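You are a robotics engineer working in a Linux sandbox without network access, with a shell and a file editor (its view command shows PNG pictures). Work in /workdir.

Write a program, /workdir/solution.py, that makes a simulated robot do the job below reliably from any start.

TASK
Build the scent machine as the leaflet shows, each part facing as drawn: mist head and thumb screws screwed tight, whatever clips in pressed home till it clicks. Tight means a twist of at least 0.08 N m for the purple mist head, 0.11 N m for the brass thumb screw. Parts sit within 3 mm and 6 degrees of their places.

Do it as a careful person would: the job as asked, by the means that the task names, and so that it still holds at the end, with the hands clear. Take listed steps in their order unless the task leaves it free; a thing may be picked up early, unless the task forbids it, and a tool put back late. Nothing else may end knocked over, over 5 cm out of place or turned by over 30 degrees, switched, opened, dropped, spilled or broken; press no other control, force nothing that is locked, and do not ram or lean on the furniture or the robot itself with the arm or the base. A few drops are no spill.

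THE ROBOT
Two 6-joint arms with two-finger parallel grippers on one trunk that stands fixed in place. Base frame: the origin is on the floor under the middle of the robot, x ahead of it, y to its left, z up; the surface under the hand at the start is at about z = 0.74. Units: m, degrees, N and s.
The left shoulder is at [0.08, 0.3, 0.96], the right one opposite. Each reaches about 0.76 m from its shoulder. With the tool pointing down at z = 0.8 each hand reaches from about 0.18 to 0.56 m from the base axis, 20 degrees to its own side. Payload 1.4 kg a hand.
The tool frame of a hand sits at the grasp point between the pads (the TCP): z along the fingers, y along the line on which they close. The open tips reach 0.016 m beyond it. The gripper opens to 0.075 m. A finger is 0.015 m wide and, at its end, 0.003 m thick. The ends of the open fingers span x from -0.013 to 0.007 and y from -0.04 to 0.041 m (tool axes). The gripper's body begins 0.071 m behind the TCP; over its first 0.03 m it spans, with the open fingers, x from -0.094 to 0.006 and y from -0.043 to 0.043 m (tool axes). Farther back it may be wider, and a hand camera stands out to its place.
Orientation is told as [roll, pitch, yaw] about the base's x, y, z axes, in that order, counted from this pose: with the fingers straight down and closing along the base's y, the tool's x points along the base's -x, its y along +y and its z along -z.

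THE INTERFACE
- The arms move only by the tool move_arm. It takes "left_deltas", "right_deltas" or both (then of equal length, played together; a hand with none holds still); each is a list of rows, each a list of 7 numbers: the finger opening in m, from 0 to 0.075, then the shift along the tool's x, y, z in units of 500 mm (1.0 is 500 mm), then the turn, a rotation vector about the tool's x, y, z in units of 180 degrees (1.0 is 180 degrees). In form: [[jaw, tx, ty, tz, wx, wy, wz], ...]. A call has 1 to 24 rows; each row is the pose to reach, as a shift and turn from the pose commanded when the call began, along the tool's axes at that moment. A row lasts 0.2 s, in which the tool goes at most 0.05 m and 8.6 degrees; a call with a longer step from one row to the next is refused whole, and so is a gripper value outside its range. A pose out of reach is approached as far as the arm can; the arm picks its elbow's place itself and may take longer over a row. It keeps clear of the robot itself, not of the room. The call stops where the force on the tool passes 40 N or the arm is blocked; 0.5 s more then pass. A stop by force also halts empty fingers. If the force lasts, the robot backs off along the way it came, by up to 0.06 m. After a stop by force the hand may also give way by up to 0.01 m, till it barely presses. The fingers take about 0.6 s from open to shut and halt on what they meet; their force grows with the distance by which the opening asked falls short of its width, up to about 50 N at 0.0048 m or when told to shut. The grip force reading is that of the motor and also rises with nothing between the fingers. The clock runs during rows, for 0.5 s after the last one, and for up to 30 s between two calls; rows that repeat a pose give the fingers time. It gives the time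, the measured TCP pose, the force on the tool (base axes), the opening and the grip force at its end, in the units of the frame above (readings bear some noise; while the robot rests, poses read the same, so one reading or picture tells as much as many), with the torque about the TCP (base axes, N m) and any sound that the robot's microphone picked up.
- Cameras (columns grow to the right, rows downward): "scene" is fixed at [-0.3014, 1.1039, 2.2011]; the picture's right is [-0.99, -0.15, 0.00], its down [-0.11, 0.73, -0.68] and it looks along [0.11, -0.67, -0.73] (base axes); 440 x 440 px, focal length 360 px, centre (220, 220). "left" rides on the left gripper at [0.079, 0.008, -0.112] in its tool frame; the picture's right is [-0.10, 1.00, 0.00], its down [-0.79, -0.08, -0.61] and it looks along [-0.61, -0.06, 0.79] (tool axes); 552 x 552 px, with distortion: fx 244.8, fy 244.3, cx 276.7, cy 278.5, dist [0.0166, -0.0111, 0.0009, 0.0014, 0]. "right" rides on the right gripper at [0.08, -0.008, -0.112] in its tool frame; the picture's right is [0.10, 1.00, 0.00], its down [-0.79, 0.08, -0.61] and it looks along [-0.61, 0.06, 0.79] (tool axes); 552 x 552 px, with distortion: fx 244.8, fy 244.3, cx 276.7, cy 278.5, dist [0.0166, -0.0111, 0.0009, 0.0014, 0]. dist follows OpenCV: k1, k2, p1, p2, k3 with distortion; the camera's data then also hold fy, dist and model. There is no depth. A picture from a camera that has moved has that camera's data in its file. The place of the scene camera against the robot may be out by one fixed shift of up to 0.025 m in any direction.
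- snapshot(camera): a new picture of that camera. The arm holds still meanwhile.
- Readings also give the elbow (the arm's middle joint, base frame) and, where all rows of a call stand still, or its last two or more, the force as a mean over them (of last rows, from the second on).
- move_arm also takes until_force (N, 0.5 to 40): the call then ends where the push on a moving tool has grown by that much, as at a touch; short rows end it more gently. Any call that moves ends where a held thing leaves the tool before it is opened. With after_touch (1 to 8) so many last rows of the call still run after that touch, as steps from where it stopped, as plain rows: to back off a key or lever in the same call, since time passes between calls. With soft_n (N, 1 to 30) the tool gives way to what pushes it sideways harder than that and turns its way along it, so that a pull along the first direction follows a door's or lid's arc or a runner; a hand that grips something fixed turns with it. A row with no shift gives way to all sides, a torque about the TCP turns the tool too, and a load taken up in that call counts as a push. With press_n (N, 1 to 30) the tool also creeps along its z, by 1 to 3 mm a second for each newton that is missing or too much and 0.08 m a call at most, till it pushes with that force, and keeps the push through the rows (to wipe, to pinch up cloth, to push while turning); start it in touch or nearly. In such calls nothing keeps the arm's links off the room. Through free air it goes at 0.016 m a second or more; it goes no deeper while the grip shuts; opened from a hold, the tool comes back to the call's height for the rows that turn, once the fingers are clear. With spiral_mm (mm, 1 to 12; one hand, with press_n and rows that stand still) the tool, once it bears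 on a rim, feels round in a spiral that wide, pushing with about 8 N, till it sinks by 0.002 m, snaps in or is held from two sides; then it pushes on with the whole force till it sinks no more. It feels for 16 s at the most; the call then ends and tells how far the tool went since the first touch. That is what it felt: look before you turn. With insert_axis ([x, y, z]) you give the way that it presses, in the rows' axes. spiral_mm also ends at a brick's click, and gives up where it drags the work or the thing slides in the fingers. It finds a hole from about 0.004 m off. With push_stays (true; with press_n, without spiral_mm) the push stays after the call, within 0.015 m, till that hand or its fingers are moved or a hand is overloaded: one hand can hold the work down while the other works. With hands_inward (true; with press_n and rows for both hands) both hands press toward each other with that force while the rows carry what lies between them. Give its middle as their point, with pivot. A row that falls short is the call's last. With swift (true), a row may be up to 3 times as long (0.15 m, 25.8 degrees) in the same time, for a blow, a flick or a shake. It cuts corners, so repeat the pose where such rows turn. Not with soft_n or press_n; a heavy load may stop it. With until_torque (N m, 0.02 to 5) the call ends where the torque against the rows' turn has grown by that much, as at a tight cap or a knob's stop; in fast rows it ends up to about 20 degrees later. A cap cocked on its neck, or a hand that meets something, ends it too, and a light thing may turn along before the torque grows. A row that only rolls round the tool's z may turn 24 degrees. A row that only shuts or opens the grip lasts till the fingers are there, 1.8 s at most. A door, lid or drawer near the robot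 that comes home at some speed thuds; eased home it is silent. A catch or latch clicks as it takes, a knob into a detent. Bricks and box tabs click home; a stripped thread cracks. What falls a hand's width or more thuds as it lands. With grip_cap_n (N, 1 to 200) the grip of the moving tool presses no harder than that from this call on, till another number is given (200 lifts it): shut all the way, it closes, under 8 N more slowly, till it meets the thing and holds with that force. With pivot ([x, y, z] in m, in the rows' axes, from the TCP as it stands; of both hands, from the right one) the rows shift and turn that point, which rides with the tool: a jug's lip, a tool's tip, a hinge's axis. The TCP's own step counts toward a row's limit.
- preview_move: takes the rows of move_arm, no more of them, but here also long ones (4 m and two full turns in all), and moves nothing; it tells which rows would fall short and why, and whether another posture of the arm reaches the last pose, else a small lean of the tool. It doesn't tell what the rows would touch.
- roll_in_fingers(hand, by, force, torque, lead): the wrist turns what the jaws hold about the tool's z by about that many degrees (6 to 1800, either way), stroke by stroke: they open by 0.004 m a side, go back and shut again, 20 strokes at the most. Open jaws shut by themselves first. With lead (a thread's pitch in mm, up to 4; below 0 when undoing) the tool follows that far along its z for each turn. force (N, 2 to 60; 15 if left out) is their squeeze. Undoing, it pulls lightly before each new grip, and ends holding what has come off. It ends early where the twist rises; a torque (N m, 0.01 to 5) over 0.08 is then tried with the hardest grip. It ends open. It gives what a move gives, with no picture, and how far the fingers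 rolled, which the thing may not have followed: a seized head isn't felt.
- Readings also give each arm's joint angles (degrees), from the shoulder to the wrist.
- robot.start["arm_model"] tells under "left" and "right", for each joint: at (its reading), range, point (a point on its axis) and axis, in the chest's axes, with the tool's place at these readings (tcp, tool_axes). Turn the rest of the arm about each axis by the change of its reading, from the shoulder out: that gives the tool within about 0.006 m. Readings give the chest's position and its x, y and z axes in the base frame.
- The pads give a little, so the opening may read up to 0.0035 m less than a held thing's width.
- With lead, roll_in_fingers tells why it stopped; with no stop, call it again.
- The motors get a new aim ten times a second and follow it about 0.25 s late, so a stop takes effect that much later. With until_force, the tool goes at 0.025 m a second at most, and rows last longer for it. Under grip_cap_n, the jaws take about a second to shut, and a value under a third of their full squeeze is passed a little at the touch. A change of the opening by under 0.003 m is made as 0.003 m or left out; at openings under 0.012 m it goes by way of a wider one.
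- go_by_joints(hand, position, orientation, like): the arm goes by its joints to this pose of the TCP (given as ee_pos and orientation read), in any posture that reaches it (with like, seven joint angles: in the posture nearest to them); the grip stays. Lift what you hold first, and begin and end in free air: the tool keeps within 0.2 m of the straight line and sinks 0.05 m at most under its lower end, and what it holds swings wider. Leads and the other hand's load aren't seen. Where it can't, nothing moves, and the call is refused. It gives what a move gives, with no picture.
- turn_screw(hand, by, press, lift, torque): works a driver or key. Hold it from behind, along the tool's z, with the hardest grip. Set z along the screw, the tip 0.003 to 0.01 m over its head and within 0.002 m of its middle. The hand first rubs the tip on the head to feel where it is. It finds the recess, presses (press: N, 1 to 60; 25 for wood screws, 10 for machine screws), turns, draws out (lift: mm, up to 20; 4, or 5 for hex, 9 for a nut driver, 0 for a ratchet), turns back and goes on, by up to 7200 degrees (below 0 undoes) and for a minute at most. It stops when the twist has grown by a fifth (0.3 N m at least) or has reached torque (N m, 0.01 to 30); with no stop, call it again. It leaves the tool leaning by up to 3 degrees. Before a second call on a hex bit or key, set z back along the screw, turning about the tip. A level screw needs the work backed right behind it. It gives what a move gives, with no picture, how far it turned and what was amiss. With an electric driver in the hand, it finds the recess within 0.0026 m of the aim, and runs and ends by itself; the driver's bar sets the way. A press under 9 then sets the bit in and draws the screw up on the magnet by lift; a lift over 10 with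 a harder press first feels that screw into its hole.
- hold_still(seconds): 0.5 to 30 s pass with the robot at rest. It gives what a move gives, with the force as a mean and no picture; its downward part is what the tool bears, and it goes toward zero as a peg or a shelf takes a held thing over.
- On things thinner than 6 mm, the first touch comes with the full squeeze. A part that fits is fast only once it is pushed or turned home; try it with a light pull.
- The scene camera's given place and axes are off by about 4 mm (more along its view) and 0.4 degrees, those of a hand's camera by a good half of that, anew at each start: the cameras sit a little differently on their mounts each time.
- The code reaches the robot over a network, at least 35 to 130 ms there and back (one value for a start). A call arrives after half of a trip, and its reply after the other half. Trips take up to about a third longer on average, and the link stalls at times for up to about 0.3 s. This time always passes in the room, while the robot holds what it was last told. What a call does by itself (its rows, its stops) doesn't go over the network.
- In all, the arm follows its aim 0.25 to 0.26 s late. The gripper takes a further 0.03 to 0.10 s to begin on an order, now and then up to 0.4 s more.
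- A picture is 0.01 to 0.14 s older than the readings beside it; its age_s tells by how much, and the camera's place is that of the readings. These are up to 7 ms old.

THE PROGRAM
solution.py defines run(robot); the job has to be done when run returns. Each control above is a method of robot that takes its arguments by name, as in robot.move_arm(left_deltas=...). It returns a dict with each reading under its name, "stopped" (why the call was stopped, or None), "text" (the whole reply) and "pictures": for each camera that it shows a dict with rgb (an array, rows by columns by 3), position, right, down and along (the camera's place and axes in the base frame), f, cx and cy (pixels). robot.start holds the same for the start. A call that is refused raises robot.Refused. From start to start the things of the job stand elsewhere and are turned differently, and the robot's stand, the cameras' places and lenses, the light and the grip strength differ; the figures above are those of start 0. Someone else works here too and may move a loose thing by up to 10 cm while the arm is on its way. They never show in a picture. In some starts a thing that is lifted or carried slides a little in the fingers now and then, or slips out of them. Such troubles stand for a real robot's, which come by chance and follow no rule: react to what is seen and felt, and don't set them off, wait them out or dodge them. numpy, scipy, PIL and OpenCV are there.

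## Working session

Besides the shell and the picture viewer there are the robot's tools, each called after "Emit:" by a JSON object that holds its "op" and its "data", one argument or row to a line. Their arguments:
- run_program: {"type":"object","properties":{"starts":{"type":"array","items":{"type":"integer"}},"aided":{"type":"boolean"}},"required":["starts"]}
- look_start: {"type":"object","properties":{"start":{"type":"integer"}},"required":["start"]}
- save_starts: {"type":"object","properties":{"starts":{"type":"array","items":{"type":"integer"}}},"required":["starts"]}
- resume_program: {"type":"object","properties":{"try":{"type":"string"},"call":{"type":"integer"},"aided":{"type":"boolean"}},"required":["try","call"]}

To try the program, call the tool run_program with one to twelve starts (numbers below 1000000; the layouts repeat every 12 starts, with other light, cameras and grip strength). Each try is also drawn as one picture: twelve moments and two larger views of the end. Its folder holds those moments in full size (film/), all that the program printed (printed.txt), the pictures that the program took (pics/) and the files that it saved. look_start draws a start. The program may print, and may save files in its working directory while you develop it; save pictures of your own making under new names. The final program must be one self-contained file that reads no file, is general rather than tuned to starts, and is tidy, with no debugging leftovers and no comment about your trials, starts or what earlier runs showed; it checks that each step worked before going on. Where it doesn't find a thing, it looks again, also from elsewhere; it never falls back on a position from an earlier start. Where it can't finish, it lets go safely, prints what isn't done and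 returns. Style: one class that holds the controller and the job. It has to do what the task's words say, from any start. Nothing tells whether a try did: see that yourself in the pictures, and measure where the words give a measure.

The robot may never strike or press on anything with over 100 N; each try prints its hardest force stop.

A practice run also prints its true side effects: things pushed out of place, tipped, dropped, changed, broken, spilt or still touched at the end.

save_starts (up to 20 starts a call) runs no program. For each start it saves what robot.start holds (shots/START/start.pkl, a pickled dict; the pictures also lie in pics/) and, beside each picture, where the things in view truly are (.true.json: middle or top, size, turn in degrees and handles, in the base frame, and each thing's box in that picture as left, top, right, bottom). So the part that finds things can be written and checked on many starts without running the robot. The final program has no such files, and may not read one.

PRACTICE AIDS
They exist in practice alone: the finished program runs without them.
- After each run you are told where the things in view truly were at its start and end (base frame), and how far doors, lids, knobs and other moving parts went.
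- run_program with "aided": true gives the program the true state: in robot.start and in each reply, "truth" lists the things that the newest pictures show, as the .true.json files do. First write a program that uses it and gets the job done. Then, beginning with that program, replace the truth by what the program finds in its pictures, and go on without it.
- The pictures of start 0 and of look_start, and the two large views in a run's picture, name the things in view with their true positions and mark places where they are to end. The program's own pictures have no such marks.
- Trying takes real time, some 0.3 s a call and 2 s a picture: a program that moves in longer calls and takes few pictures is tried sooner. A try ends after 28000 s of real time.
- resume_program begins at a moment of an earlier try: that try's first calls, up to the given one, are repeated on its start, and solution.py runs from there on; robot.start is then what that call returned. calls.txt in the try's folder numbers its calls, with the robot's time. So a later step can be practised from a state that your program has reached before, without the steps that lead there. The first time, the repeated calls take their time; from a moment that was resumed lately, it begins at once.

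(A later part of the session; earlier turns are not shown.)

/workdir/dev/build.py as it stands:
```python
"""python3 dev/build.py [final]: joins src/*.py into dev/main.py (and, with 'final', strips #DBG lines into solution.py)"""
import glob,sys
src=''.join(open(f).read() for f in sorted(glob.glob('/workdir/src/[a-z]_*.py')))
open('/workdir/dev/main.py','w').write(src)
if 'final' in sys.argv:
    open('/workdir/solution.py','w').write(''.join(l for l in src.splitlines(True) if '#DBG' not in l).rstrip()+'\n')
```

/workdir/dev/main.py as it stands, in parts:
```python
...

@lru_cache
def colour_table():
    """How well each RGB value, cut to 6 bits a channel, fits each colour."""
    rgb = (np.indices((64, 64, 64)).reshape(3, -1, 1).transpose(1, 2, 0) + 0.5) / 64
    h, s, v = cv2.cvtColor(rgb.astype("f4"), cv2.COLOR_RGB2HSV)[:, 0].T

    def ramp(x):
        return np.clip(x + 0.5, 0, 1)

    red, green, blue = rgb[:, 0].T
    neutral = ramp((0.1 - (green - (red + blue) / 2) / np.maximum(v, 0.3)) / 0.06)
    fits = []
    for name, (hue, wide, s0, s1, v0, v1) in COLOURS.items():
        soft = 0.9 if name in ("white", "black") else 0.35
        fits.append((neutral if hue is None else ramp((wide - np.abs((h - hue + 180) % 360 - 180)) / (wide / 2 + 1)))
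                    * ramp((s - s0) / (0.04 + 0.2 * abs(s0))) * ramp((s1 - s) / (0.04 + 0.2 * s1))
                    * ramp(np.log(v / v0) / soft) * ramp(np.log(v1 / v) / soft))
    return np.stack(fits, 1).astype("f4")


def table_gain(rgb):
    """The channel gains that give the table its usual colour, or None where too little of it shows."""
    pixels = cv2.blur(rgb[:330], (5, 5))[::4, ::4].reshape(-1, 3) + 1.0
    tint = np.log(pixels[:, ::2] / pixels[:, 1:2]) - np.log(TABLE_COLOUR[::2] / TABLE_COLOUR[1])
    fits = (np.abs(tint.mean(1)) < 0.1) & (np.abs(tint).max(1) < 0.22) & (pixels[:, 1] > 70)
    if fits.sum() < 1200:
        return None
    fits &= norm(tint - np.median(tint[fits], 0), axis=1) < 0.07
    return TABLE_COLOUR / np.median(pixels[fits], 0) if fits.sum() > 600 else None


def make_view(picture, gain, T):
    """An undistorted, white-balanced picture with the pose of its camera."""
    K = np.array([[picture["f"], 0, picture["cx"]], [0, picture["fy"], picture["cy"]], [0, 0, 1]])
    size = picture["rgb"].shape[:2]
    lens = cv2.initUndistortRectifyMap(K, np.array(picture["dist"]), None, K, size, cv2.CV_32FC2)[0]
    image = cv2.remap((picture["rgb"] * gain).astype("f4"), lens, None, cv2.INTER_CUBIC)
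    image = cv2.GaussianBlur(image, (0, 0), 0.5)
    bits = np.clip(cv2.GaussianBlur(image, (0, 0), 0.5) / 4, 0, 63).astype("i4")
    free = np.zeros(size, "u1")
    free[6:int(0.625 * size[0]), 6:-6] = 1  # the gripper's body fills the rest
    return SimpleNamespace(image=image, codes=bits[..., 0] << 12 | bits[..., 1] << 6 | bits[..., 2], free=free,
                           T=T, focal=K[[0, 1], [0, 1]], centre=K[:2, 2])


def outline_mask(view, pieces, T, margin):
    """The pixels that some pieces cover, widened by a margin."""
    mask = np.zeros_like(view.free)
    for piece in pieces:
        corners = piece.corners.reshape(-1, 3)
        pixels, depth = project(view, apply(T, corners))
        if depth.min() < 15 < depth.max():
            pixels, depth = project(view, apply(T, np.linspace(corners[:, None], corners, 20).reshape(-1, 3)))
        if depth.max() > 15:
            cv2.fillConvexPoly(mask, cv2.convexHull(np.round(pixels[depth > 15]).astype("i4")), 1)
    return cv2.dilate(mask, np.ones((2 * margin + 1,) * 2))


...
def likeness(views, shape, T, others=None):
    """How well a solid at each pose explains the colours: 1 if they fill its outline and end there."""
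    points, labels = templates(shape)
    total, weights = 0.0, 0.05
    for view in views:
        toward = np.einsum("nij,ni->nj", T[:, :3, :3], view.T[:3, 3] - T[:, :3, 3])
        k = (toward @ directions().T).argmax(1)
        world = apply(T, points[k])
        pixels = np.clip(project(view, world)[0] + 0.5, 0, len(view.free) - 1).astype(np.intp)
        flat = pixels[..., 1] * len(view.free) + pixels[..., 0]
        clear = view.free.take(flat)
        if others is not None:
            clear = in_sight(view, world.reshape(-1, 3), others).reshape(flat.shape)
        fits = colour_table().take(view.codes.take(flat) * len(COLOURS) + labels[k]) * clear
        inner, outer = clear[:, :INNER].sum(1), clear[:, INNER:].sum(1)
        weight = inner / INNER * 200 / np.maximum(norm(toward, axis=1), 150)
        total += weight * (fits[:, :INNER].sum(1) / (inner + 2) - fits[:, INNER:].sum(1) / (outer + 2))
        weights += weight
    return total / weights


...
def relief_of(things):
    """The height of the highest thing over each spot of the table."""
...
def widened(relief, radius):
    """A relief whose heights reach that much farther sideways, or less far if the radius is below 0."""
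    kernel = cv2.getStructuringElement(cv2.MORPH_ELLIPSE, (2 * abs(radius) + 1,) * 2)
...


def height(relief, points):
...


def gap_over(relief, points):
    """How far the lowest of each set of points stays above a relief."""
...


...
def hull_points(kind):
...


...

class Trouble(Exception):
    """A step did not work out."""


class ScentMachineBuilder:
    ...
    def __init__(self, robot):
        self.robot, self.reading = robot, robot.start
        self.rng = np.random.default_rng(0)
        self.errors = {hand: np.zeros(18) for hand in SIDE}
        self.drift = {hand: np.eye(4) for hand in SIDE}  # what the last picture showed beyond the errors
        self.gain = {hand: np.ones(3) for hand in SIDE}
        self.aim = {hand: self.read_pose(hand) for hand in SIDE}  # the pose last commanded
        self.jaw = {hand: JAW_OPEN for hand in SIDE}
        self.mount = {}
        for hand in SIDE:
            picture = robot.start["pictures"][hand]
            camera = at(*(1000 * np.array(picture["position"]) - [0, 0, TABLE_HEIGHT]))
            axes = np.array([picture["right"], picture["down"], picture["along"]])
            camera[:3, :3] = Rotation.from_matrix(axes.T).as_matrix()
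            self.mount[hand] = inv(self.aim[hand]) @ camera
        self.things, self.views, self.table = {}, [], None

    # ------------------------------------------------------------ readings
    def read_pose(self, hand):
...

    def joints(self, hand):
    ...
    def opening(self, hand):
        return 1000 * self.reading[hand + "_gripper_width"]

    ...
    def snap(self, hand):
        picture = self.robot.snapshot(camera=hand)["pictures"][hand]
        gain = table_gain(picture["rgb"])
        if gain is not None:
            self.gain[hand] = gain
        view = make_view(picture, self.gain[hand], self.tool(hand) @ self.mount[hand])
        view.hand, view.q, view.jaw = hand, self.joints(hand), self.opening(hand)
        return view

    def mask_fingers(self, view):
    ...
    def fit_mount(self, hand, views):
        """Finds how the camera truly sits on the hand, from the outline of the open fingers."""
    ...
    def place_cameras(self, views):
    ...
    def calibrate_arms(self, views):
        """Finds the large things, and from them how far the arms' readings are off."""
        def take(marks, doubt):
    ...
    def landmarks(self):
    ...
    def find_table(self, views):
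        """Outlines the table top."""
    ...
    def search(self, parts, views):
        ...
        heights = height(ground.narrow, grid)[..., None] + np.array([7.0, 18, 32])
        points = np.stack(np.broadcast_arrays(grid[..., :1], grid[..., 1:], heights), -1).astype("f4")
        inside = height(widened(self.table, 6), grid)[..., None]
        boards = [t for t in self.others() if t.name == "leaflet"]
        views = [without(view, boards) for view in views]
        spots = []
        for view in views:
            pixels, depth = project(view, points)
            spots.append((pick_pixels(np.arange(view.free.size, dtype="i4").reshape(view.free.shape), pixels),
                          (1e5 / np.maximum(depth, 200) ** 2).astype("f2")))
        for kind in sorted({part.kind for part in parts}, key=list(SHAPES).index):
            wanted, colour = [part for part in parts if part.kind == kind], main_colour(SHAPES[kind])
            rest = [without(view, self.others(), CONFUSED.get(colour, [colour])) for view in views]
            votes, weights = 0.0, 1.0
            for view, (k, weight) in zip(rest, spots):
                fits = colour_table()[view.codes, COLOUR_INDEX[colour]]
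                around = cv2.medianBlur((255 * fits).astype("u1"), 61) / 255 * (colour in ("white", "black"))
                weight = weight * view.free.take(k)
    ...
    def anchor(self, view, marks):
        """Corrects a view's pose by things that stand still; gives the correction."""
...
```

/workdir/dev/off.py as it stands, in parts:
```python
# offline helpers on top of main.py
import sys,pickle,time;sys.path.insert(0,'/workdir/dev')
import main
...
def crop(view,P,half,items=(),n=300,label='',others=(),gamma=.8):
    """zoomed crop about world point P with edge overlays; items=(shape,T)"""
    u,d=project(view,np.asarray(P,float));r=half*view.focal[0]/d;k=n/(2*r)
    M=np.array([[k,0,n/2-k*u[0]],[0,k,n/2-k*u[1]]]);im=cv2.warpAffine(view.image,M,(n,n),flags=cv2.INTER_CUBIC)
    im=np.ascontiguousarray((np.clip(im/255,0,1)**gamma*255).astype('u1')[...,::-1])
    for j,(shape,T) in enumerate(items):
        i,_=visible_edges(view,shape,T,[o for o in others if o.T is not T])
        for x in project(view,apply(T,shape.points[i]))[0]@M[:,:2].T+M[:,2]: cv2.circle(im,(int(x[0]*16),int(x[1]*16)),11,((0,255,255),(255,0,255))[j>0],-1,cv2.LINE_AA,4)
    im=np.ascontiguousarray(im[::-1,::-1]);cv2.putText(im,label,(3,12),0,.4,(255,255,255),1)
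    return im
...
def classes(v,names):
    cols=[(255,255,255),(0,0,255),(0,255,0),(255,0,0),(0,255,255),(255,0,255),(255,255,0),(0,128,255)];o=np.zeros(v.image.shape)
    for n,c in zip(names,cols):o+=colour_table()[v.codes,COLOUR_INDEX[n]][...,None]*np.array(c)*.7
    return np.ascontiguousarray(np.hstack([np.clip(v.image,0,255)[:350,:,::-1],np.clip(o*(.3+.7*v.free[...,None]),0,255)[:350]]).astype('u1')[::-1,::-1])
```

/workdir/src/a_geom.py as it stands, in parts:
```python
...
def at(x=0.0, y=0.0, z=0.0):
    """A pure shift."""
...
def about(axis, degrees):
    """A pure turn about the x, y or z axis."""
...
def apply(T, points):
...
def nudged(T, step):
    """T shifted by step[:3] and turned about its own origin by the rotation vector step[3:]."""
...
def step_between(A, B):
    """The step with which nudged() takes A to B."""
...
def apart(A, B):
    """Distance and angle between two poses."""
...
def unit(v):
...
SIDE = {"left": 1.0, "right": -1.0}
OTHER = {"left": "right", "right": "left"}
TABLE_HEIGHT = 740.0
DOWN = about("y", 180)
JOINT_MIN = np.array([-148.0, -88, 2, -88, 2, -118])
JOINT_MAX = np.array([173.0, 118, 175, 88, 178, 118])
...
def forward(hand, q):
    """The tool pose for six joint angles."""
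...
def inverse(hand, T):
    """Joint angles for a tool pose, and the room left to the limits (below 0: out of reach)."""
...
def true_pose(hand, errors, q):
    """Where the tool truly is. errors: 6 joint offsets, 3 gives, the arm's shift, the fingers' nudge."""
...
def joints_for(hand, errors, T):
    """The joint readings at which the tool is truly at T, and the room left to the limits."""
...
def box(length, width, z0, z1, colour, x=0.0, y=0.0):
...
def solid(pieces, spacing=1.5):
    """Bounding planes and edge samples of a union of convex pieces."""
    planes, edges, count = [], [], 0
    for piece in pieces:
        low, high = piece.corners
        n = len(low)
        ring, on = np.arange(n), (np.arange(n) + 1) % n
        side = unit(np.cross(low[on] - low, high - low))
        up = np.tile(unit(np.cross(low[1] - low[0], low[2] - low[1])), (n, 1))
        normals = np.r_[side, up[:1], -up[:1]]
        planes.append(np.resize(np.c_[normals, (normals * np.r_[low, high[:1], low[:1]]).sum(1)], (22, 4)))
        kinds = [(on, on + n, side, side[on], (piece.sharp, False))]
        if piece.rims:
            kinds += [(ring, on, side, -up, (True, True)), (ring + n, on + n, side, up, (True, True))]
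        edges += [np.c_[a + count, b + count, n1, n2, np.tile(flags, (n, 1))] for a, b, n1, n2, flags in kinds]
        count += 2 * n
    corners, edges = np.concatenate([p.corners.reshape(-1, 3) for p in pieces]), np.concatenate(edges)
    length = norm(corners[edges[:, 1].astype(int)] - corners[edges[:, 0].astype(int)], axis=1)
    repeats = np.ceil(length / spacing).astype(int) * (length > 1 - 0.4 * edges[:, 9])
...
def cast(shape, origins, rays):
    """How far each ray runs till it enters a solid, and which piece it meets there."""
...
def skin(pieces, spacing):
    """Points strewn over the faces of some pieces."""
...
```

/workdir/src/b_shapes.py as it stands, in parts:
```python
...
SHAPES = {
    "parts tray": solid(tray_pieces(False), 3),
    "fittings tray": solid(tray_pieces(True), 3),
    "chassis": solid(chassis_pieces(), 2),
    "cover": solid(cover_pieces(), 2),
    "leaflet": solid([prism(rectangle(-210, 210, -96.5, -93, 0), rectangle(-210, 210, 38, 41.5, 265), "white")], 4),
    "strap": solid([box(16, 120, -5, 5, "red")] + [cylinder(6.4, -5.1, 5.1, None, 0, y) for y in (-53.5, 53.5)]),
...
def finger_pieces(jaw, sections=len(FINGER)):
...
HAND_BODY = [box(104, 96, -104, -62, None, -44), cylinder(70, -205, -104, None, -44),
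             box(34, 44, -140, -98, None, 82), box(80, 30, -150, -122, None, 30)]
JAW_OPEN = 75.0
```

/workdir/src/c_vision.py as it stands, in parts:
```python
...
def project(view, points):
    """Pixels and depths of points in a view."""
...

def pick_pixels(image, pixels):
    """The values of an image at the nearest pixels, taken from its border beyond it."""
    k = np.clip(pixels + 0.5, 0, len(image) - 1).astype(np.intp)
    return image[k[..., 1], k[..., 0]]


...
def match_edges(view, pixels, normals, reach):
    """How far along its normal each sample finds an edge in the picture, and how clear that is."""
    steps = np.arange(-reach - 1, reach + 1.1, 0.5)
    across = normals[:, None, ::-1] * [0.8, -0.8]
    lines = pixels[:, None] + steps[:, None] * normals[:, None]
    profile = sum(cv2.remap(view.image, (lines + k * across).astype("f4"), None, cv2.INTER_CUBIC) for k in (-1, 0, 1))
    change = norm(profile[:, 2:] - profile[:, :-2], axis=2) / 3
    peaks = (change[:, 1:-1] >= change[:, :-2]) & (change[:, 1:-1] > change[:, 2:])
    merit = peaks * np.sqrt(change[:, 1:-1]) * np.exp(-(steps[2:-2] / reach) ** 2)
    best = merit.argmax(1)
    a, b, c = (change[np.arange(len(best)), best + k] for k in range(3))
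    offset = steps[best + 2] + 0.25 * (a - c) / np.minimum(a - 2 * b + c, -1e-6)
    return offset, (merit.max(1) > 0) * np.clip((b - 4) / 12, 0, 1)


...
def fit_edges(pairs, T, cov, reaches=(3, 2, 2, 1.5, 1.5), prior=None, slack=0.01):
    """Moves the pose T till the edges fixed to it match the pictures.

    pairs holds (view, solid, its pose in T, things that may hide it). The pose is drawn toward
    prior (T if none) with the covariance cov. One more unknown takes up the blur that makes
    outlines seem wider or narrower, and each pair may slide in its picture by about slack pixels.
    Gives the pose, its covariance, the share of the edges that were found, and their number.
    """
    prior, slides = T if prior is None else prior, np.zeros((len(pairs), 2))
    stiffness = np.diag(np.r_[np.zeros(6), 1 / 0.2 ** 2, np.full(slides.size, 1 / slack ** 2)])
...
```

```bash
cd /workdir; export OMP_NUM_THREADS=1; python3 - <<'E'
# smaller views: cropped and 8 bit
p='src/c_vision.py';s=open(p).read()
s=s.replace("k = np.clip(pixels + 0.5, 0, len(image) - 1).astype(np.intp)\n    return image[k[..., 1], k[..., 0]]","return image.take(pixel_index(image, pixels))")
s=s.replace('''def pick_pixels(''','''def pixel_index(image, pixels):
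    rows, columns = image.shape
    return (np.clip(pixels[..., 1] + 0.5, 0, rows - 1).astype("i4") * columns
            + np.clip(pixels[..., 0] + 0.5, 0, columns - 1).astype("i4"))


def pick_pixels(''')
s=s.replace('''    profile = sum(cv2.remap(view.image, (lines + k * across).astype("f4"), None, cv2.INTER_CUBIC) for k in (-1, 0, 1))
    change = norm(profile[:, 2:] - profile[:, :-2], axis=2) / 3
''','''    profile = sum(cv2.remap(view.image, (lines + k * across).astype("f4"), None, cv2.INTER_CUBIC) / 192
                  for k in (-1, 0, 1))
    change = norm(profile[:, 2:] - profile[:, :-2], axis=2)
''')
open(p,'w').write(s)
p='src/d_search.py';s=open(p).read()
a=s.index('    size = picture["rgb"]');b=s.index('def outline_mask')
s=s[:a]+'''    size = picture["rgb"].shape[1], int(0.635 * len(picture["rgb"]))  # the gripper's body fills the rest
    lens = cv2.initUndistortRectifyMap(K, np.array(picture["dist"]), None, K, size, cv2.CV_32FC2)[0]
    image = cv2.remap((picture["rgb"] * gain).astype("f4"), lens, None, cv2.INTER_CUBIC)
    image = cv2.GaussianBlur(image, (0, 0), 0.5)
    bits = np.clip(cv2.GaussianBlur(image, (0, 0), 0.5) / 4, 0, 63).astype("i4")
    free = np.zeros(size[::-1], "u1")
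    free[6:-6, 6:-6] = 1
    return SimpleNamespace(image=(64 * image).astype("i2"), codes=bits[..., 0] << 12 | bits[..., 1] << 6 | bits[..., 2],
                           free=free, T=T, focal=K[[0, 1], [0, 1]], centre=K[:2, 2])


'''+s[b:]
s=s.replace('''        pixels = np.clip(project(view, world)[0] + 0.5, 0, len(view.free) - 1).astype(np.intp)
        flat = pixels[..., 1] * len(view.free) + pixels[..., 0]
''','''        flat = pixel_index(view.free, project(view, world)[0])
''')
open(p,'w').write(s)
p='src/n_see.py';s=open(p).read()
s=s.replace('''            spots.append((pick_pixels(np.arange(view.free.size, dtype="i4").reshape(view.free.shape), pixels),
                          (1e5 / np.maximum(depth, 200) ** 2).astype("f2")))''','''            spots.append((pixel_index(view.free, pixels), (1e5 / np.maximum(depth, 200) ** 2).astype("f2")))''')
open(p,'w').write(s)
p='dev/off.py';s=open(p).read()
s=s.replace("cv2.warpAffine(view.image,M","cv2.warpAffine(view.image.astype('f4')/64,M").replace("np.clip(v.image,0,255)","np.clip(v.image/64,0,255)")
open(p,'w').write(s)
p='src/a_geom.py';s=open(p).read()
s=s.replace("planes.append(np.resize(np.c_[normals, (normals * np.r_[low, high[:1], low[:1]]).sum(1)], (22, 4)))","planes.append(np.resize(np.c_[normals, (normals * np.r_[low, high[:1], low[:1]]).sum(1)], (faces, 4)))")
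s=s.replace("    planes, edges, count = [], [], 0\n","    planes, edges, count, faces = [], [], 0, 2 + max(piece.corners.shape[1] for piece in pieces)\n")
open(p,'w').write(s)

p='src/e_plan.py';s=open(p).read()
s+='''@lru_cache
def hand_skin():
    """Points on the shut gripper, near its tips and farther back; a fourth number tells which finger each is on."""
    tips, shanks = finger_pieces(0, 3), finger_pieces(0)
    near = skin(tips, 3.5)
    far = skin([piece for piece in shanks if piece.corners[..., 2].max() < -8], 9)
    body = skin(HAND_BODY, 16)
    return (np.c_[near, np.where(near[:, 1] < 0, -1, 1)],
            np.r_[np.c_[far, np.sign(far[:, 1])], np.c_[body, np.zeros(len(body))]])


def hand_points(jaw):
    """The two sets of points on the gripper, for an opening or for each of several."""
    half = np.asarray(jaw, float)[..., None, None] / 2
    return [points[:, :3] + points[:, 3:] * half * [0, 1, 0] for points in hand_skin()]


def crowding(room, T, jaw):
    """A price for how tightly the gripper is hemmed in at each pose; infinite where it collides."""
    price, left, jaw = np.zeros(len(T)), np.arange(len(T)), np.broadcast_to(jaw, len(T))
    near, far = (apply(T, points) for points in hand_points(jaw))
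    for fine, coarse, cost in ((6, 12, 0.5), (3, 8, 1.5), (1, 5, np.inf)):
        left = left[(gap_over(room[fine], near[left]) < 1) | (gap_over(room[coarse], far[left]) < coarse / 2)]
        price[left] = cost
    return price


def stepped(A, B, shift, turn):
    """Poses along the straight way from A to B, at most that far and that many degrees apart."""
    distance, angle = apart(A, B)
    count = int(max(distance / shift, angle / turn)) + 1
    return nudged(A, np.outer(np.arange(1, count + 1) / count, step_between(A, B)))


def thinned(path, shift, turn):
    """As few poses of a dense path as keep the steps within these limits."""
    distance, angle = apart(path[:-1], path[1:])
    progress = np.r_[0, np.cumsum(np.maximum(distance / shift, angle / turn))]
    marks = np.linspace(0, progress[-1], int(progress[-1]) + 2)[1:]
    k = np.clip(np.searchsorted(progress, marks), 1, len(path) - 1)
    share = (marks - progress[k - 1]) / np.maximum(progress[k] - progress[k - 1], 1e-9)
    return nudged(path[k - 1], share[:, None] * step_between(path[k - 1], path[k]))


'''
open(p,'w').write(s)

open('src/o_move.py','w').write('''    # ------------------------------------------------------------ moving

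    def reach(self, hand, T):
        """The joint readings that bring the tool to T, and the room left to the limits."""
        return joints_for(hand, self.errors[hand], inv(self.drift[hand]) @ T)

    def command(self, hand, T):
        """The pose to ask for so that the tool gets to T, or as near as it can."""
        return forward(hand, np.clip(self.reach(hand, T)[0], JOINT_MIN, JOINT_MAX))

    def play(self, hand, poses, jaw=None, **options):
        """Runs through commanded poses, one a row; tells why the arm stopped, if it did."""
        self.jaw[hand] = self.jaw[hand] if jaw is None else min(jaw, JAW_OPEN)
        for k in range(0, len(poses), 24):
            steps = step_between(np.eye(4), inv(self.aim[hand]) @ poses[k:k + 24])
            rows = np.c_[np.full(len(steps), self.jaw[hand] / 1000), steps[:, :3] / 500, steps[:, 3:] / 180]
            self.reading = self.robot.move_arm(**{hand + "_deltas": rows.tolist()}, **options)
            self.aim[hand] = poses[k:k + 24][-1]
            distance, angle = apart(self.aim[hand], self.read_pose(hand))
            if self.reading["stopped"] or "press_n" in options or distance > 20 or angle > 6:
                self.aim[hand] = self.read_pose(hand)
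                return self.reading["stopped"] or ("press_n" not in options and "fell short")
        return None

    def slide(self, hand, T, step=8.0, jaw=None, **options):
        """Moves the tool straight to T, by so many mm a row."""
        return self.play(hand, stepped(self.aim[hand], self.command(hand, T), step, min(step / 2, 7)), jaw, **options)

    def set_jaw(self, hand, jaw, **options):
        self.play(hand, np.array([self.aim[hand]] * 2), jaw, **options)

    def room(self, *left_out):
        """The relief of all known things but these, widened by several radii."""
        things = self.others(*left_out)
        key = [(t.name, t.T.tobytes()) for t in things]
        if key != self.last_room[0]:
            relief = relief_of(things)
            self.last_room = key, {radius: widened(relief, radius) for radius in (1, 3, 5, 6, 8, 12)}
        return self.last_room[1]

    def moving_points(self, hand):
        """Points on the gripper and on what it holds, in the tool's axes."""
        near, far = hand_points(max(self.opening(hand), self.jaw[hand]))
        part = self.held[hand]
        return np.r_[near[::5], far, apply(part.grip, hull_points(part.kind)) if part else near[:0]]

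    def travel(self, hand, T, jaw=None):
        """Takes the tool to T by the lowest way that clears everything on the table."""
        if not self.parked[OTHER[hand]] and not self.together:
            self.park(OTHER[hand])
        self.jaw[hand] = self.jaw[hand] if jaw is None else min(jaw, JAW_OPEN)
        self.drift[hand], self.parked[hand] = np.eye(4), False
        relief, points = self.room()[12], self.moving_points(hand)
        start, goal = self.aim[hand], self.command(hand, T)
        line = forward(hand, np.linspace(inverse(hand, start)[0], inverse(hand, goal)[0], 50))

        def lifted(poses, level):
            q = inverse(hand, at(z=np.maximum(level - poses[..., 2, 3], 0)) @ poses)[0]
            q = np.clip(q, JOINT_MIN, JOINT_MAX)
            return q, forward(hand, q)

        def clearance(q):
            return gap_over(relief, apply(true_pose(hand, self.errors[hand], q), points))

        for level in np.arange(line[:, 2, 3].min(), 400, 15):
            q, cruise = lifted(line, level)
            if clearance(q).min() > 18:
                break
        else:
            raise Trouble("there is no free way for the %s hand" % hand)
        pace = (28, 5) if self.held[hand] else (45, 7.3)
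        up, down = (lifted(end, np.linspace(end[2, 3], level, 20))[1] for end in (start, goal))
        legs = np.r_[start[None], up], np.r_[up[-1:], cruise], np.r_[down[::-1], goal[None]]
        rows = [thinned(leg, *pace) for leg in legs if np.max(apart(leg[0], leg)) > 0.01]
        stopped = self.play(hand, np.concatenate([np.r_[leg, leg[-1:]] for leg in rows] + [goal[None]]))
        if stopped:
            raise Trouble("the %s hand was stopped on its way: %s" % (hand, stopped))

    def park(self, hand):
        """Takes a hand out of the way, beside the table."""
        self.parked[OTHER[hand]], other = True, self.parked[OTHER[hand]]
        try:
            self.travel(hand, parking_pose(hand))
        finally:
            self.parked[OTHER[hand]] = other
        self.parked[hand] = True

    def viewpoint(self, point, hands, taken, distance=160.0):
        """A hand and its pose for a close look at a point, from another side than the views taken."""
        yaw, pitch, far = (a.ravel() for a in np.meshgrid(np.arange(0, 360, 15), (0, 15, 30, 42), (1, 1.2, 1.5)))
        ray = unit(np.array([0, -0.42, 1]))
        room, others, offers = self.room(), self.others(), []
        for hand in hands:
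            T = at(*point) @ about("z", yaw) @ about("y", -pitch) @ DOWN
            T = T @ at(*-apply(self.mount[hand], np.outer(far * distance, ray)).T)
            q, spare = joints_for(hand, self.errors[hand], T)
            eyes = (T @ self.mount[hand])[:, :3, 3]
            cost = (3 * far + np.abs(pitch - 28) / 40 + np.abs(q - self.joints(hand)).max(1) / 150
                    + 1.5 * self.parked[hand] + 0.3 * np.maximum(8 - spare, 0))
            for view in taken:
                cost += 5 * np.maximum(unit(eyes - point) @ unit(view.T[:3, 3] - point) - 0.6, 0)
            clear = gap_over(room[12], apply(T, np.concatenate(hand_points(JAW_OPEN))[::2])) > 22
            offers += [(cost[k], hand, T[k], eyes[k]) for k in np.flatnonzero(clear & (spare > 2))]
        for _, hand, T, eye in sorted(offers, key=lambda offer: offer[0]):
            large = [t for t in others if t.shape.radius > 100]
            if all(cast(t.shape, apply(inv(t.T), eye[None]), unit(point - eye)[None] @ t.T[:3, :3])[0][0]
                   > norm(point - eye) - 15 for t in large):
                return hand, T
        return None, None

    def look(self, hand):
        """A view from where the hand is, corrected by the landmarks in it."""
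        view = self.snap(hand)
        self.mask_fingers(view)
        self.drift[hand] = self.anchor(view, self.landmarks()) @ self.drift[hand]
        return view

    def look_at(self, point, hands=SIDE, taken=(), distance=160.0):
        hand, T = self.viewpoint(np.asarray(point, float), hands, taken, distance)
        if hand is None:
            return []
        self.travel(hand, T, JAW_OPEN)
        return [self.look(hand)]

''')
open('src/p_survey.py','w').write('''    # ------------------------------------------------------------ taking stock

    def overview(self, lift):
        """Pictures of the whole table from well above it."""
        views = []
        for hand in SIDE:
            for x, y, z, yaw, pitch in OVERVIEW:
                self.travel(hand, hand_pose(hand, x, y, z + lift, yaw, pitch), JAW_OPEN)
                views.append(self.snap(hand))
        return views

    def sweep(self, spots, distance=175.0):
        """Close views of many spots on the table."""
        views = []
        for hand in sorted(SIDE, key=self.parked.get):
            for x, y in sorted((s for s in spots if (s[1] > 0) == (hand == "left")), key=lambda s: (abs(s[1]), s[0])):
                point = np.array([x, y, 10.0])
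                if height(self.table, point) and height(self.room()[1], point) < 60:
                    near = [v for v in views if norm(v.point - point) < 200]
                    for view in self.look_at(point, [hand], near, distance):
                        view.point = point
                        views.append(view)
        return views

    def take_stock(self):
        """Finds the large things, calibrates the arms on them and finds the parts."""
        for hand in SIDE:
            T = parking_pose(hand)
            self.reading = self.robot.go_by_joints(
                hand=hand, position=((T[:3, 3] + [0, 0, TABLE_HEIGHT]) / 1000).tolist(),
                orientation=Rotation.from_matrix((T @ DOWN)[:3, :3]).as_euler("xyz", degrees=True).tolist())
            self.aim[hand], self.parked[hand] = T, True
        views = self.overview(0)
        for hand in SIDE:
            self.fit_mount(hand, [view for view in views if view.hand == hand][::2])
        self.place_cameras(views)
        for view in views:
            self.mask_fingers(view)
        self.calibrate_arms(views)
        self.find_table(views)
        self.things["unknown"] = thing_of("unknown", np.eye(4))
        close = self.sweep([(x, y) for x in (375, 505, 635) for y in np.arange(-585, 600, 130)])
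        del self.things["unknown"]
        self.views = views + close

''')
p='src/m_class.py';s=open(p).read()
s=s.replace('''        self.things, self.views, self.table = {}, [], None
''','''        self.held, self.parked, self.together = dict.fromkeys(SIDE), dict.fromkeys(SIDE, False), False
        self.things = {kind: thing_of(kind) for kind in ("chassis", "cover", "parts tray", "fittings tray", "leaflet")}
        self.views, self.table, self.last_room = [], None, (None, None)
''')
s=s.replace('''class Trouble''','''# Poses for a first look, as x, y (to the hand's own side), z, yaw and pitch.
OVERVIEW = [(370, 470, 220, 10, 20), (470, 380, 200, 75, 10), (545, 320, 190, 0, 25), (380, 290, 235, 0, 15),
            (450, 280, 200, -75, 10), (500, 90, 200, -15, 22), (370, 120, 215, -25, 12), (420, 110, 170, -70, 30)]


def hand_pose(hand, x, y, z, yaw, pitch):
    return at(x, SIDE[hand] * y, z) @ about("z", SIDE[hand] * yaw) @ about("y", -pitch) @ DOWN


def parking_pose(hand):
    return hand_pose(hand, 220, 430, 260, 20, 0)


def thing_of(kind, T=None, name=None):
    return SimpleNamespace(kind=kind, name=name or kind, shape=SHAPES[kind], T=T)


class Trouble''')
open(p,'w').write(s)
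p='src/b_shapes.py';s=open(p).read()
s=s.replace('''    "leaflet":''','''    "unknown": solid([box(600, 1500, 0, 55, None, 550)], 1000),  # room for parts that have not been found yet
    "leaflet":''')
open(p,'w').write(s)
E
cat > dev/devrun.py <<'E'
"""development wrapper: logs calls, records pictures, checkpoints"""
import os;os.environ['OMP_NUM_THREADS']='1';os.environ['OPENBLAS_NUM_THREADS']='1'
import sys,pickle,time,traceback,shutil,zlib;sys.path.insert(0,'/workdir/dev')
import main
from main import *
cv2.setNumThreads(1)
np.set_printoptions(precision=2,suppress=True,linewidth=200,legacy='1.25')
def fmt(w): return ' '.join('%.2f'%x if isinstance(x,float) else str(x) for x in w).replace('array','')
class Spy:
    def __init__(s,robot,n=0):s.r=robot;s.n=n;s.start=robot.start;s.Refused=robot.Refused;s.log=open('log.txt','a',buffering=1);s.t0=time.time();s.truth=None
    def __getattr__(s,k):
        def f(**a):
            s.n+=1;r=getattr(s.r,k)(**a)
            if r.get('truth'):s.truth=r['truth']
            if k!='snapshot':
                h=a.get('hand') or ('left' if 'left_deltas' in a else 'right')
                extra=[l for l in r['text'].split('\n') if not l.startswith(('clock','left','right','chest'))]
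                s.log.write('#%d t%.0f %s %s %s F%s w%.1f g%.0f %s\n'%(s.n,r['clock'],k,h[0],{x:(len(y) if 'deltas' in x else y) for x,y in a.items() if x!='hand'},r[h+'_force'],r[h+'_gripper_width']*1e3,r[h+'_grip_force'],' | '.join(extra)))
            return r
        return f
class Dev(ScentMachineBuilder):
    def note(s,*w):s.robot.log.write('  '+fmt(w)+'\n')
    def snap(s,hand):
        v=super().snap(hand);v.n=s.robot.n;s.note('snap #%d'%v.n,hand);return v
    def save(s,tag):
        d={k:v for k,v in vars(s).items() if k not in('robot','last_room')};d['reading']={k:v for k,v in s.reading.items() if k!='pictures'}
        for t in s.things.values():t.shape=None
        open('ck_%s.pkl'%tag,'wb').write(zlib.compress(pickle.dumps((s.robot.n,d)),1))
        for t in s.things.values():t.shape=SHAPES[t.kind]
        s.note('CHECKPOINT',tag,'call',s.robot.n,'real %.0f cpu %.0f'%(time.time()-s.robot.t0,time.process_time()))
def restore(path,robot=None):
    n,d=pickle.loads(zlib.decompress(open(path,'rb').read()));b=Dev.__new__(Dev);vars(b).update(d);b.last_room=(None,None)
    for t in b.things.values():t.shape=SHAPES[t.kind]
    if robot:b.robot=Spy(robot,n)
    else:b.note=lambda *w:None
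    return b
E
cat > solution.py <<'E'
import sys;sys.path.insert(0,'/workdir/dev')
from devrun import *
def run(robot):
    b=Dev(Spy(robot))
    b.take_stock()
    b.save('stock')
E
python3 dev/build.py; cd dev; python3 -c "
from main import *
print([p.shape for p in hand_skin()])
for h in SIDE:print(np.array([inverse(h,hand_pose(h,*o))[1] for o in OVERVIEW]).round())"
```

```text
[(338, 4), (1064, 4)]
[35. 15. 39. 28. 18. 30. 27. 48.]
[35. 15. 39. 28. 18. 30. 27. 48.]
```

Emit:
{"op": "run_program", "data": {
  "starts": [36,37]
}}

```text
start 36: the program ran to its end; ended at 46 s after 35 calls; force stops 0; side effects: none; picture: runs/012_start36/film.png
truly, at the start (base frame, m): scent machine chassis middle [0.51, -0.123, 0.784], turned 97.0 degrees; black fan middle [0.524, -0.286, 0.76], turned 25.0 degrees; yellow air filter middle [0.412, -0.449, 0.768], turned -90.0 degrees; air pump middle [0.628, -0.402, 0.771], turned -40.0 degrees; square oil bottle middle [0.567, -0.437, 0.769], turned 28.0 degrees; white suction tube middle [0.493, -0.483, 0.763], turned -118.0 degrees; white cover middle [0.572, 0.185, 0.794], turned -90.0 degrees; blue cell middle [0.343, 0.3, 0.747], turned -69.0 degrees; blue cell middle [0.42, 0.18, 0.753], turned 40.0 degrees; blue cell middle [0.448, 0.268, 0.756], turned -90.0 degrees; blue cell middle [0.428, 0.103, 0.753], turned 107.0 degrees; red cell strap middle [0.467, 0.13, 0.751], turned 0.0 degrees; green circuit card middle [0.361, -0.555, 0.746], turned -76.0 degrees; orange air bridge middle [0.46, -0.416, 0.753], turned 100.0 degrees; purple mist head middle [0.593, -0.338, 0.761], turned -168.0 degrees; brass thumb screw middle [0.641, -0.508, 0.758], turned 83.0 degrees
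truly, at the end (base frame, m): scent machine chassis middle [0.51, -0.123, 0.784], turned 97.0 degrees; black fan middle [0.524, -0.286, 0.76], turned 25.0 degrees; air pump middle [0.628, -0.402, 0.771], turned -40.0 degrees; square oil bottle middle [0.567, -0.437, 0.769], turned 28.0 degrees; white suction tube middle [0.493, -0.483, 0.763], turned -118.0 degrees; white cover middle [0.572, 0.185, 0.794], turned -90.0 degrees; blue cell middle [0.343, 0.3, 0.747], turned -69.0 degrees; blue cell middle [0.42, 0.18, 0.753], turned 40.0 degrees; blue cell middle [0.448, 0.268, 0.756], turned -90.0 degrees; blue cell middle [0.428, 0.103, 0.753], turned 107.0 degrees; red cell strap middle [0.467, 0.13, 0.751], turned 0.0 degrees; orange air bridge middle [0.46, -0.416, 0.753], turned 100.0 degrees; purple mist head middle [0.593, -0.338, 0.761], turned -168.0 degrees; black timer wheel middle [0.34, 0.176, 0.747], turned 90.0 degrees; machine parts board middle [0.503, 0.185, 0.745], turned -90.0 degrees; scent machine leaflet middle [0.794, -0.136, 0.873], turned -84.0 degrees

start 37: the program ran to its end; ended at 46 s after 35 calls; force stops 0; side effects: none; picture: runs/012_start37/film.png
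truly, at the start (base frame, m): scent machine chassis middle [0.575, -0.076, 0.784], turned 43.0 degrees; black fan middle [0.544, -0.309, 0.766], turned -104.0 degrees; yellow air filter middle [0.453, -0.375, 0.768], turned -90.0 degrees; air pump middle [0.395, -0.315, 0.765], turned 93.0 degrees; square oil bottle middle [0.48, -0.448, 0.769], turned 180.0 degrees; white suction tube middle [0.67, -0.288, 0.769], turned -111.0 degrees; white cover middle [0.622, 0.235, 0.794], turned -90.0 degrees; blue cell middle [0.404, 0.299, 0.755], turned 14.0 degrees; blue cell middle [0.46, 0.052, 0.747], turned 35.0 degrees; blue cell middle [0.384, 0.195, 0.747], turned 25.0 degrees; blue cell middle [0.499, 0.335, 0.758], turned -4.0 degrees; red cell strap middle [0.517, 0.18, 0.751], turned 0.0 degrees; orange air bridge middle [0.494, -0.279, 0.753], turned 55.0 degrees; purple mist head middle [0.605, -0.406, 0.761], turned -170.0 degrees; brass thumb screw middle [0.423, -0.495, 0.758], turned 59.0 degrees; brass thumb screw middle [0.666, -0.446, 0.758], turned -125.0 degrees
truly, at the end (base frame, m): scent machine chassis middle [0.575, -0.076, 0.784], turned 43.0 degrees; black fan middle [0.544, -0.309, 0.766], turned -104.0 degrees; yellow air filter middle [0.453, -0.375, 0.768], turned -90.0 degrees; square oil bottle middle [0.48, -0.448, 0.769], turned 180.0 degrees; white suction tube middle [0.67, -0.288, 0.769], turned -111.0 degrees; white cover middle [0.622, 0.235, 0.794], turned -90.0 degrees; blue cell middle [0.404, 0.299, 0.755], turned 14.0 degrees; blue cell middle [0.46, 0.052, 0.747], turned 35.0 degrees; blue cell middle [0.384, 0.195, 0.747], turned 25.0 degrees; blue cell middle [0.499, 0.335, 0.758], turned -4.0 degrees; red cell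 strap middle [0.517, 0.18, 0.751], turned 0.0 degrees; orange air bridge middle [0.494, -0.279, 0.753], turned 55.0 degrees; purple mist head middle [0.605, -0.406, 0.761], turned -170.0 degrees; silver nozzle middle [0.501, 0.089, 0.749], turned -149.0 degrees; machine fittings board middle [0.553, -0.375, 0.763], turned -90.0 degrees; machine parts board middle [0.553, 0.235, 0.745], turned -90.0 degrees
```

```bash
cd /workdir; python3 - <<'E'
p='src/b_shapes.py';s=open(p).read()
s=s.replace('''    "unknown": solid([box(600, 1500, 0, 55, None, 550)], 1000),  # room for parts that have not been found yet
''','')
open(p,'w').write(s)
p='src/p_survey.py';s=open(p).read()
s=s.replace('''        self.things["unknown"] = thing_of("unknown", np.eye(4))
''','').replace('''        del self.things["unknown"]
''','')
open(p,'w').write(s)
p='src/o_move.py';s=open(p).read()
s=s.replace('''        key = [(t.name, t.T.tobytes()) for t in things]
''','''        key = [self.headroom] + [(t.name, t.T.tobytes()) for t in things]
''').replace("relief = relief_of(things)\n","relief = np.maximum(relief_of(things), self.headroom)\n")
open(p,'w').write(s)
p='src/m_class.py';s=open(p).read()
s=s.replace('''        self.views, self.table, self.last_room = [], None, (None, None)
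''','''        self.views, self.table, self.last_room = [], None, (None, None)
        self.headroom = 55  # kept free everywhere while there are parts that have not been found
''')
open(p,'w').write(s)
E
python3 dev/build.py; head -8 runs/012_start36/calls.txt | cut -c1-150; tail -3 runs/012_start36/calls.txt| cut -c1-150; grep -v '^  ' runs/012_start36/log.txt | tail -4; tail -1 runs/012_start36/log.txt; ls -la runs/012_start36; du -sh runs; df -h . | tail -1
```

```text
1 1.7 s go_by_joints
2 2.7 s go_by_joints
3 4.5 s move_arm
4 4.5 s snapshot
5 7.5 s move_arm
6 7.6 s snapshot
7 10.7 s move_arm
8 10.8 s snapshot
33 43.8 s snapshot
34 46.1 s move_arm
35 46.2 s snapshot
#28 t39 move_arm r {'right_deltas': 13} F[3.2, 0.1, 0.8] w74.9 g0 
#30 t42 move_arm r {'right_deltas': 11} F[-1.0, -1.1, -0.1] w74.9 g0 
#32 t44 move_arm r {'right_deltas': 5} F[1.0, -0.1, 0.7] w74.9 g0 
#34 t46 move_arm r {'right_deltas': 9} F[-0.1, 0.4, 1.1] w74.9 g0 
  CHECKPOINT stock call 35 real 44 cpu 22
total 20000
drwxr-xr-x  4 agent agent     4096 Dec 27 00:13 .
drwxr-xr-x 28 agent agent     4096 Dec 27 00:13 ..
-rw-r--r--  1 agent agent      658 Jan  1  1970 calls.txt
-rw-r--r--  1 agent agent 19554313 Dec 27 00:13 ck_stock.pkl
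drwxr-xr-x  2 agent agent     4096 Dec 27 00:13 film
-rw-r--r--  1 agent agent   887623 Jan  1  1970 film.png
-rw-r--r--  1 agent agent     5234 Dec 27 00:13 log.txt
drwxr-xr-x  2 agent agent     4096 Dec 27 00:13 pics
-rw-r--r--  1 agent agent        0 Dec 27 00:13 printed.txt
-rw-r--r--  1 agent agent      143 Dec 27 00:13 solution.py
820M	runs
/dev/vda        252G  2.5G   79G   3% /
```

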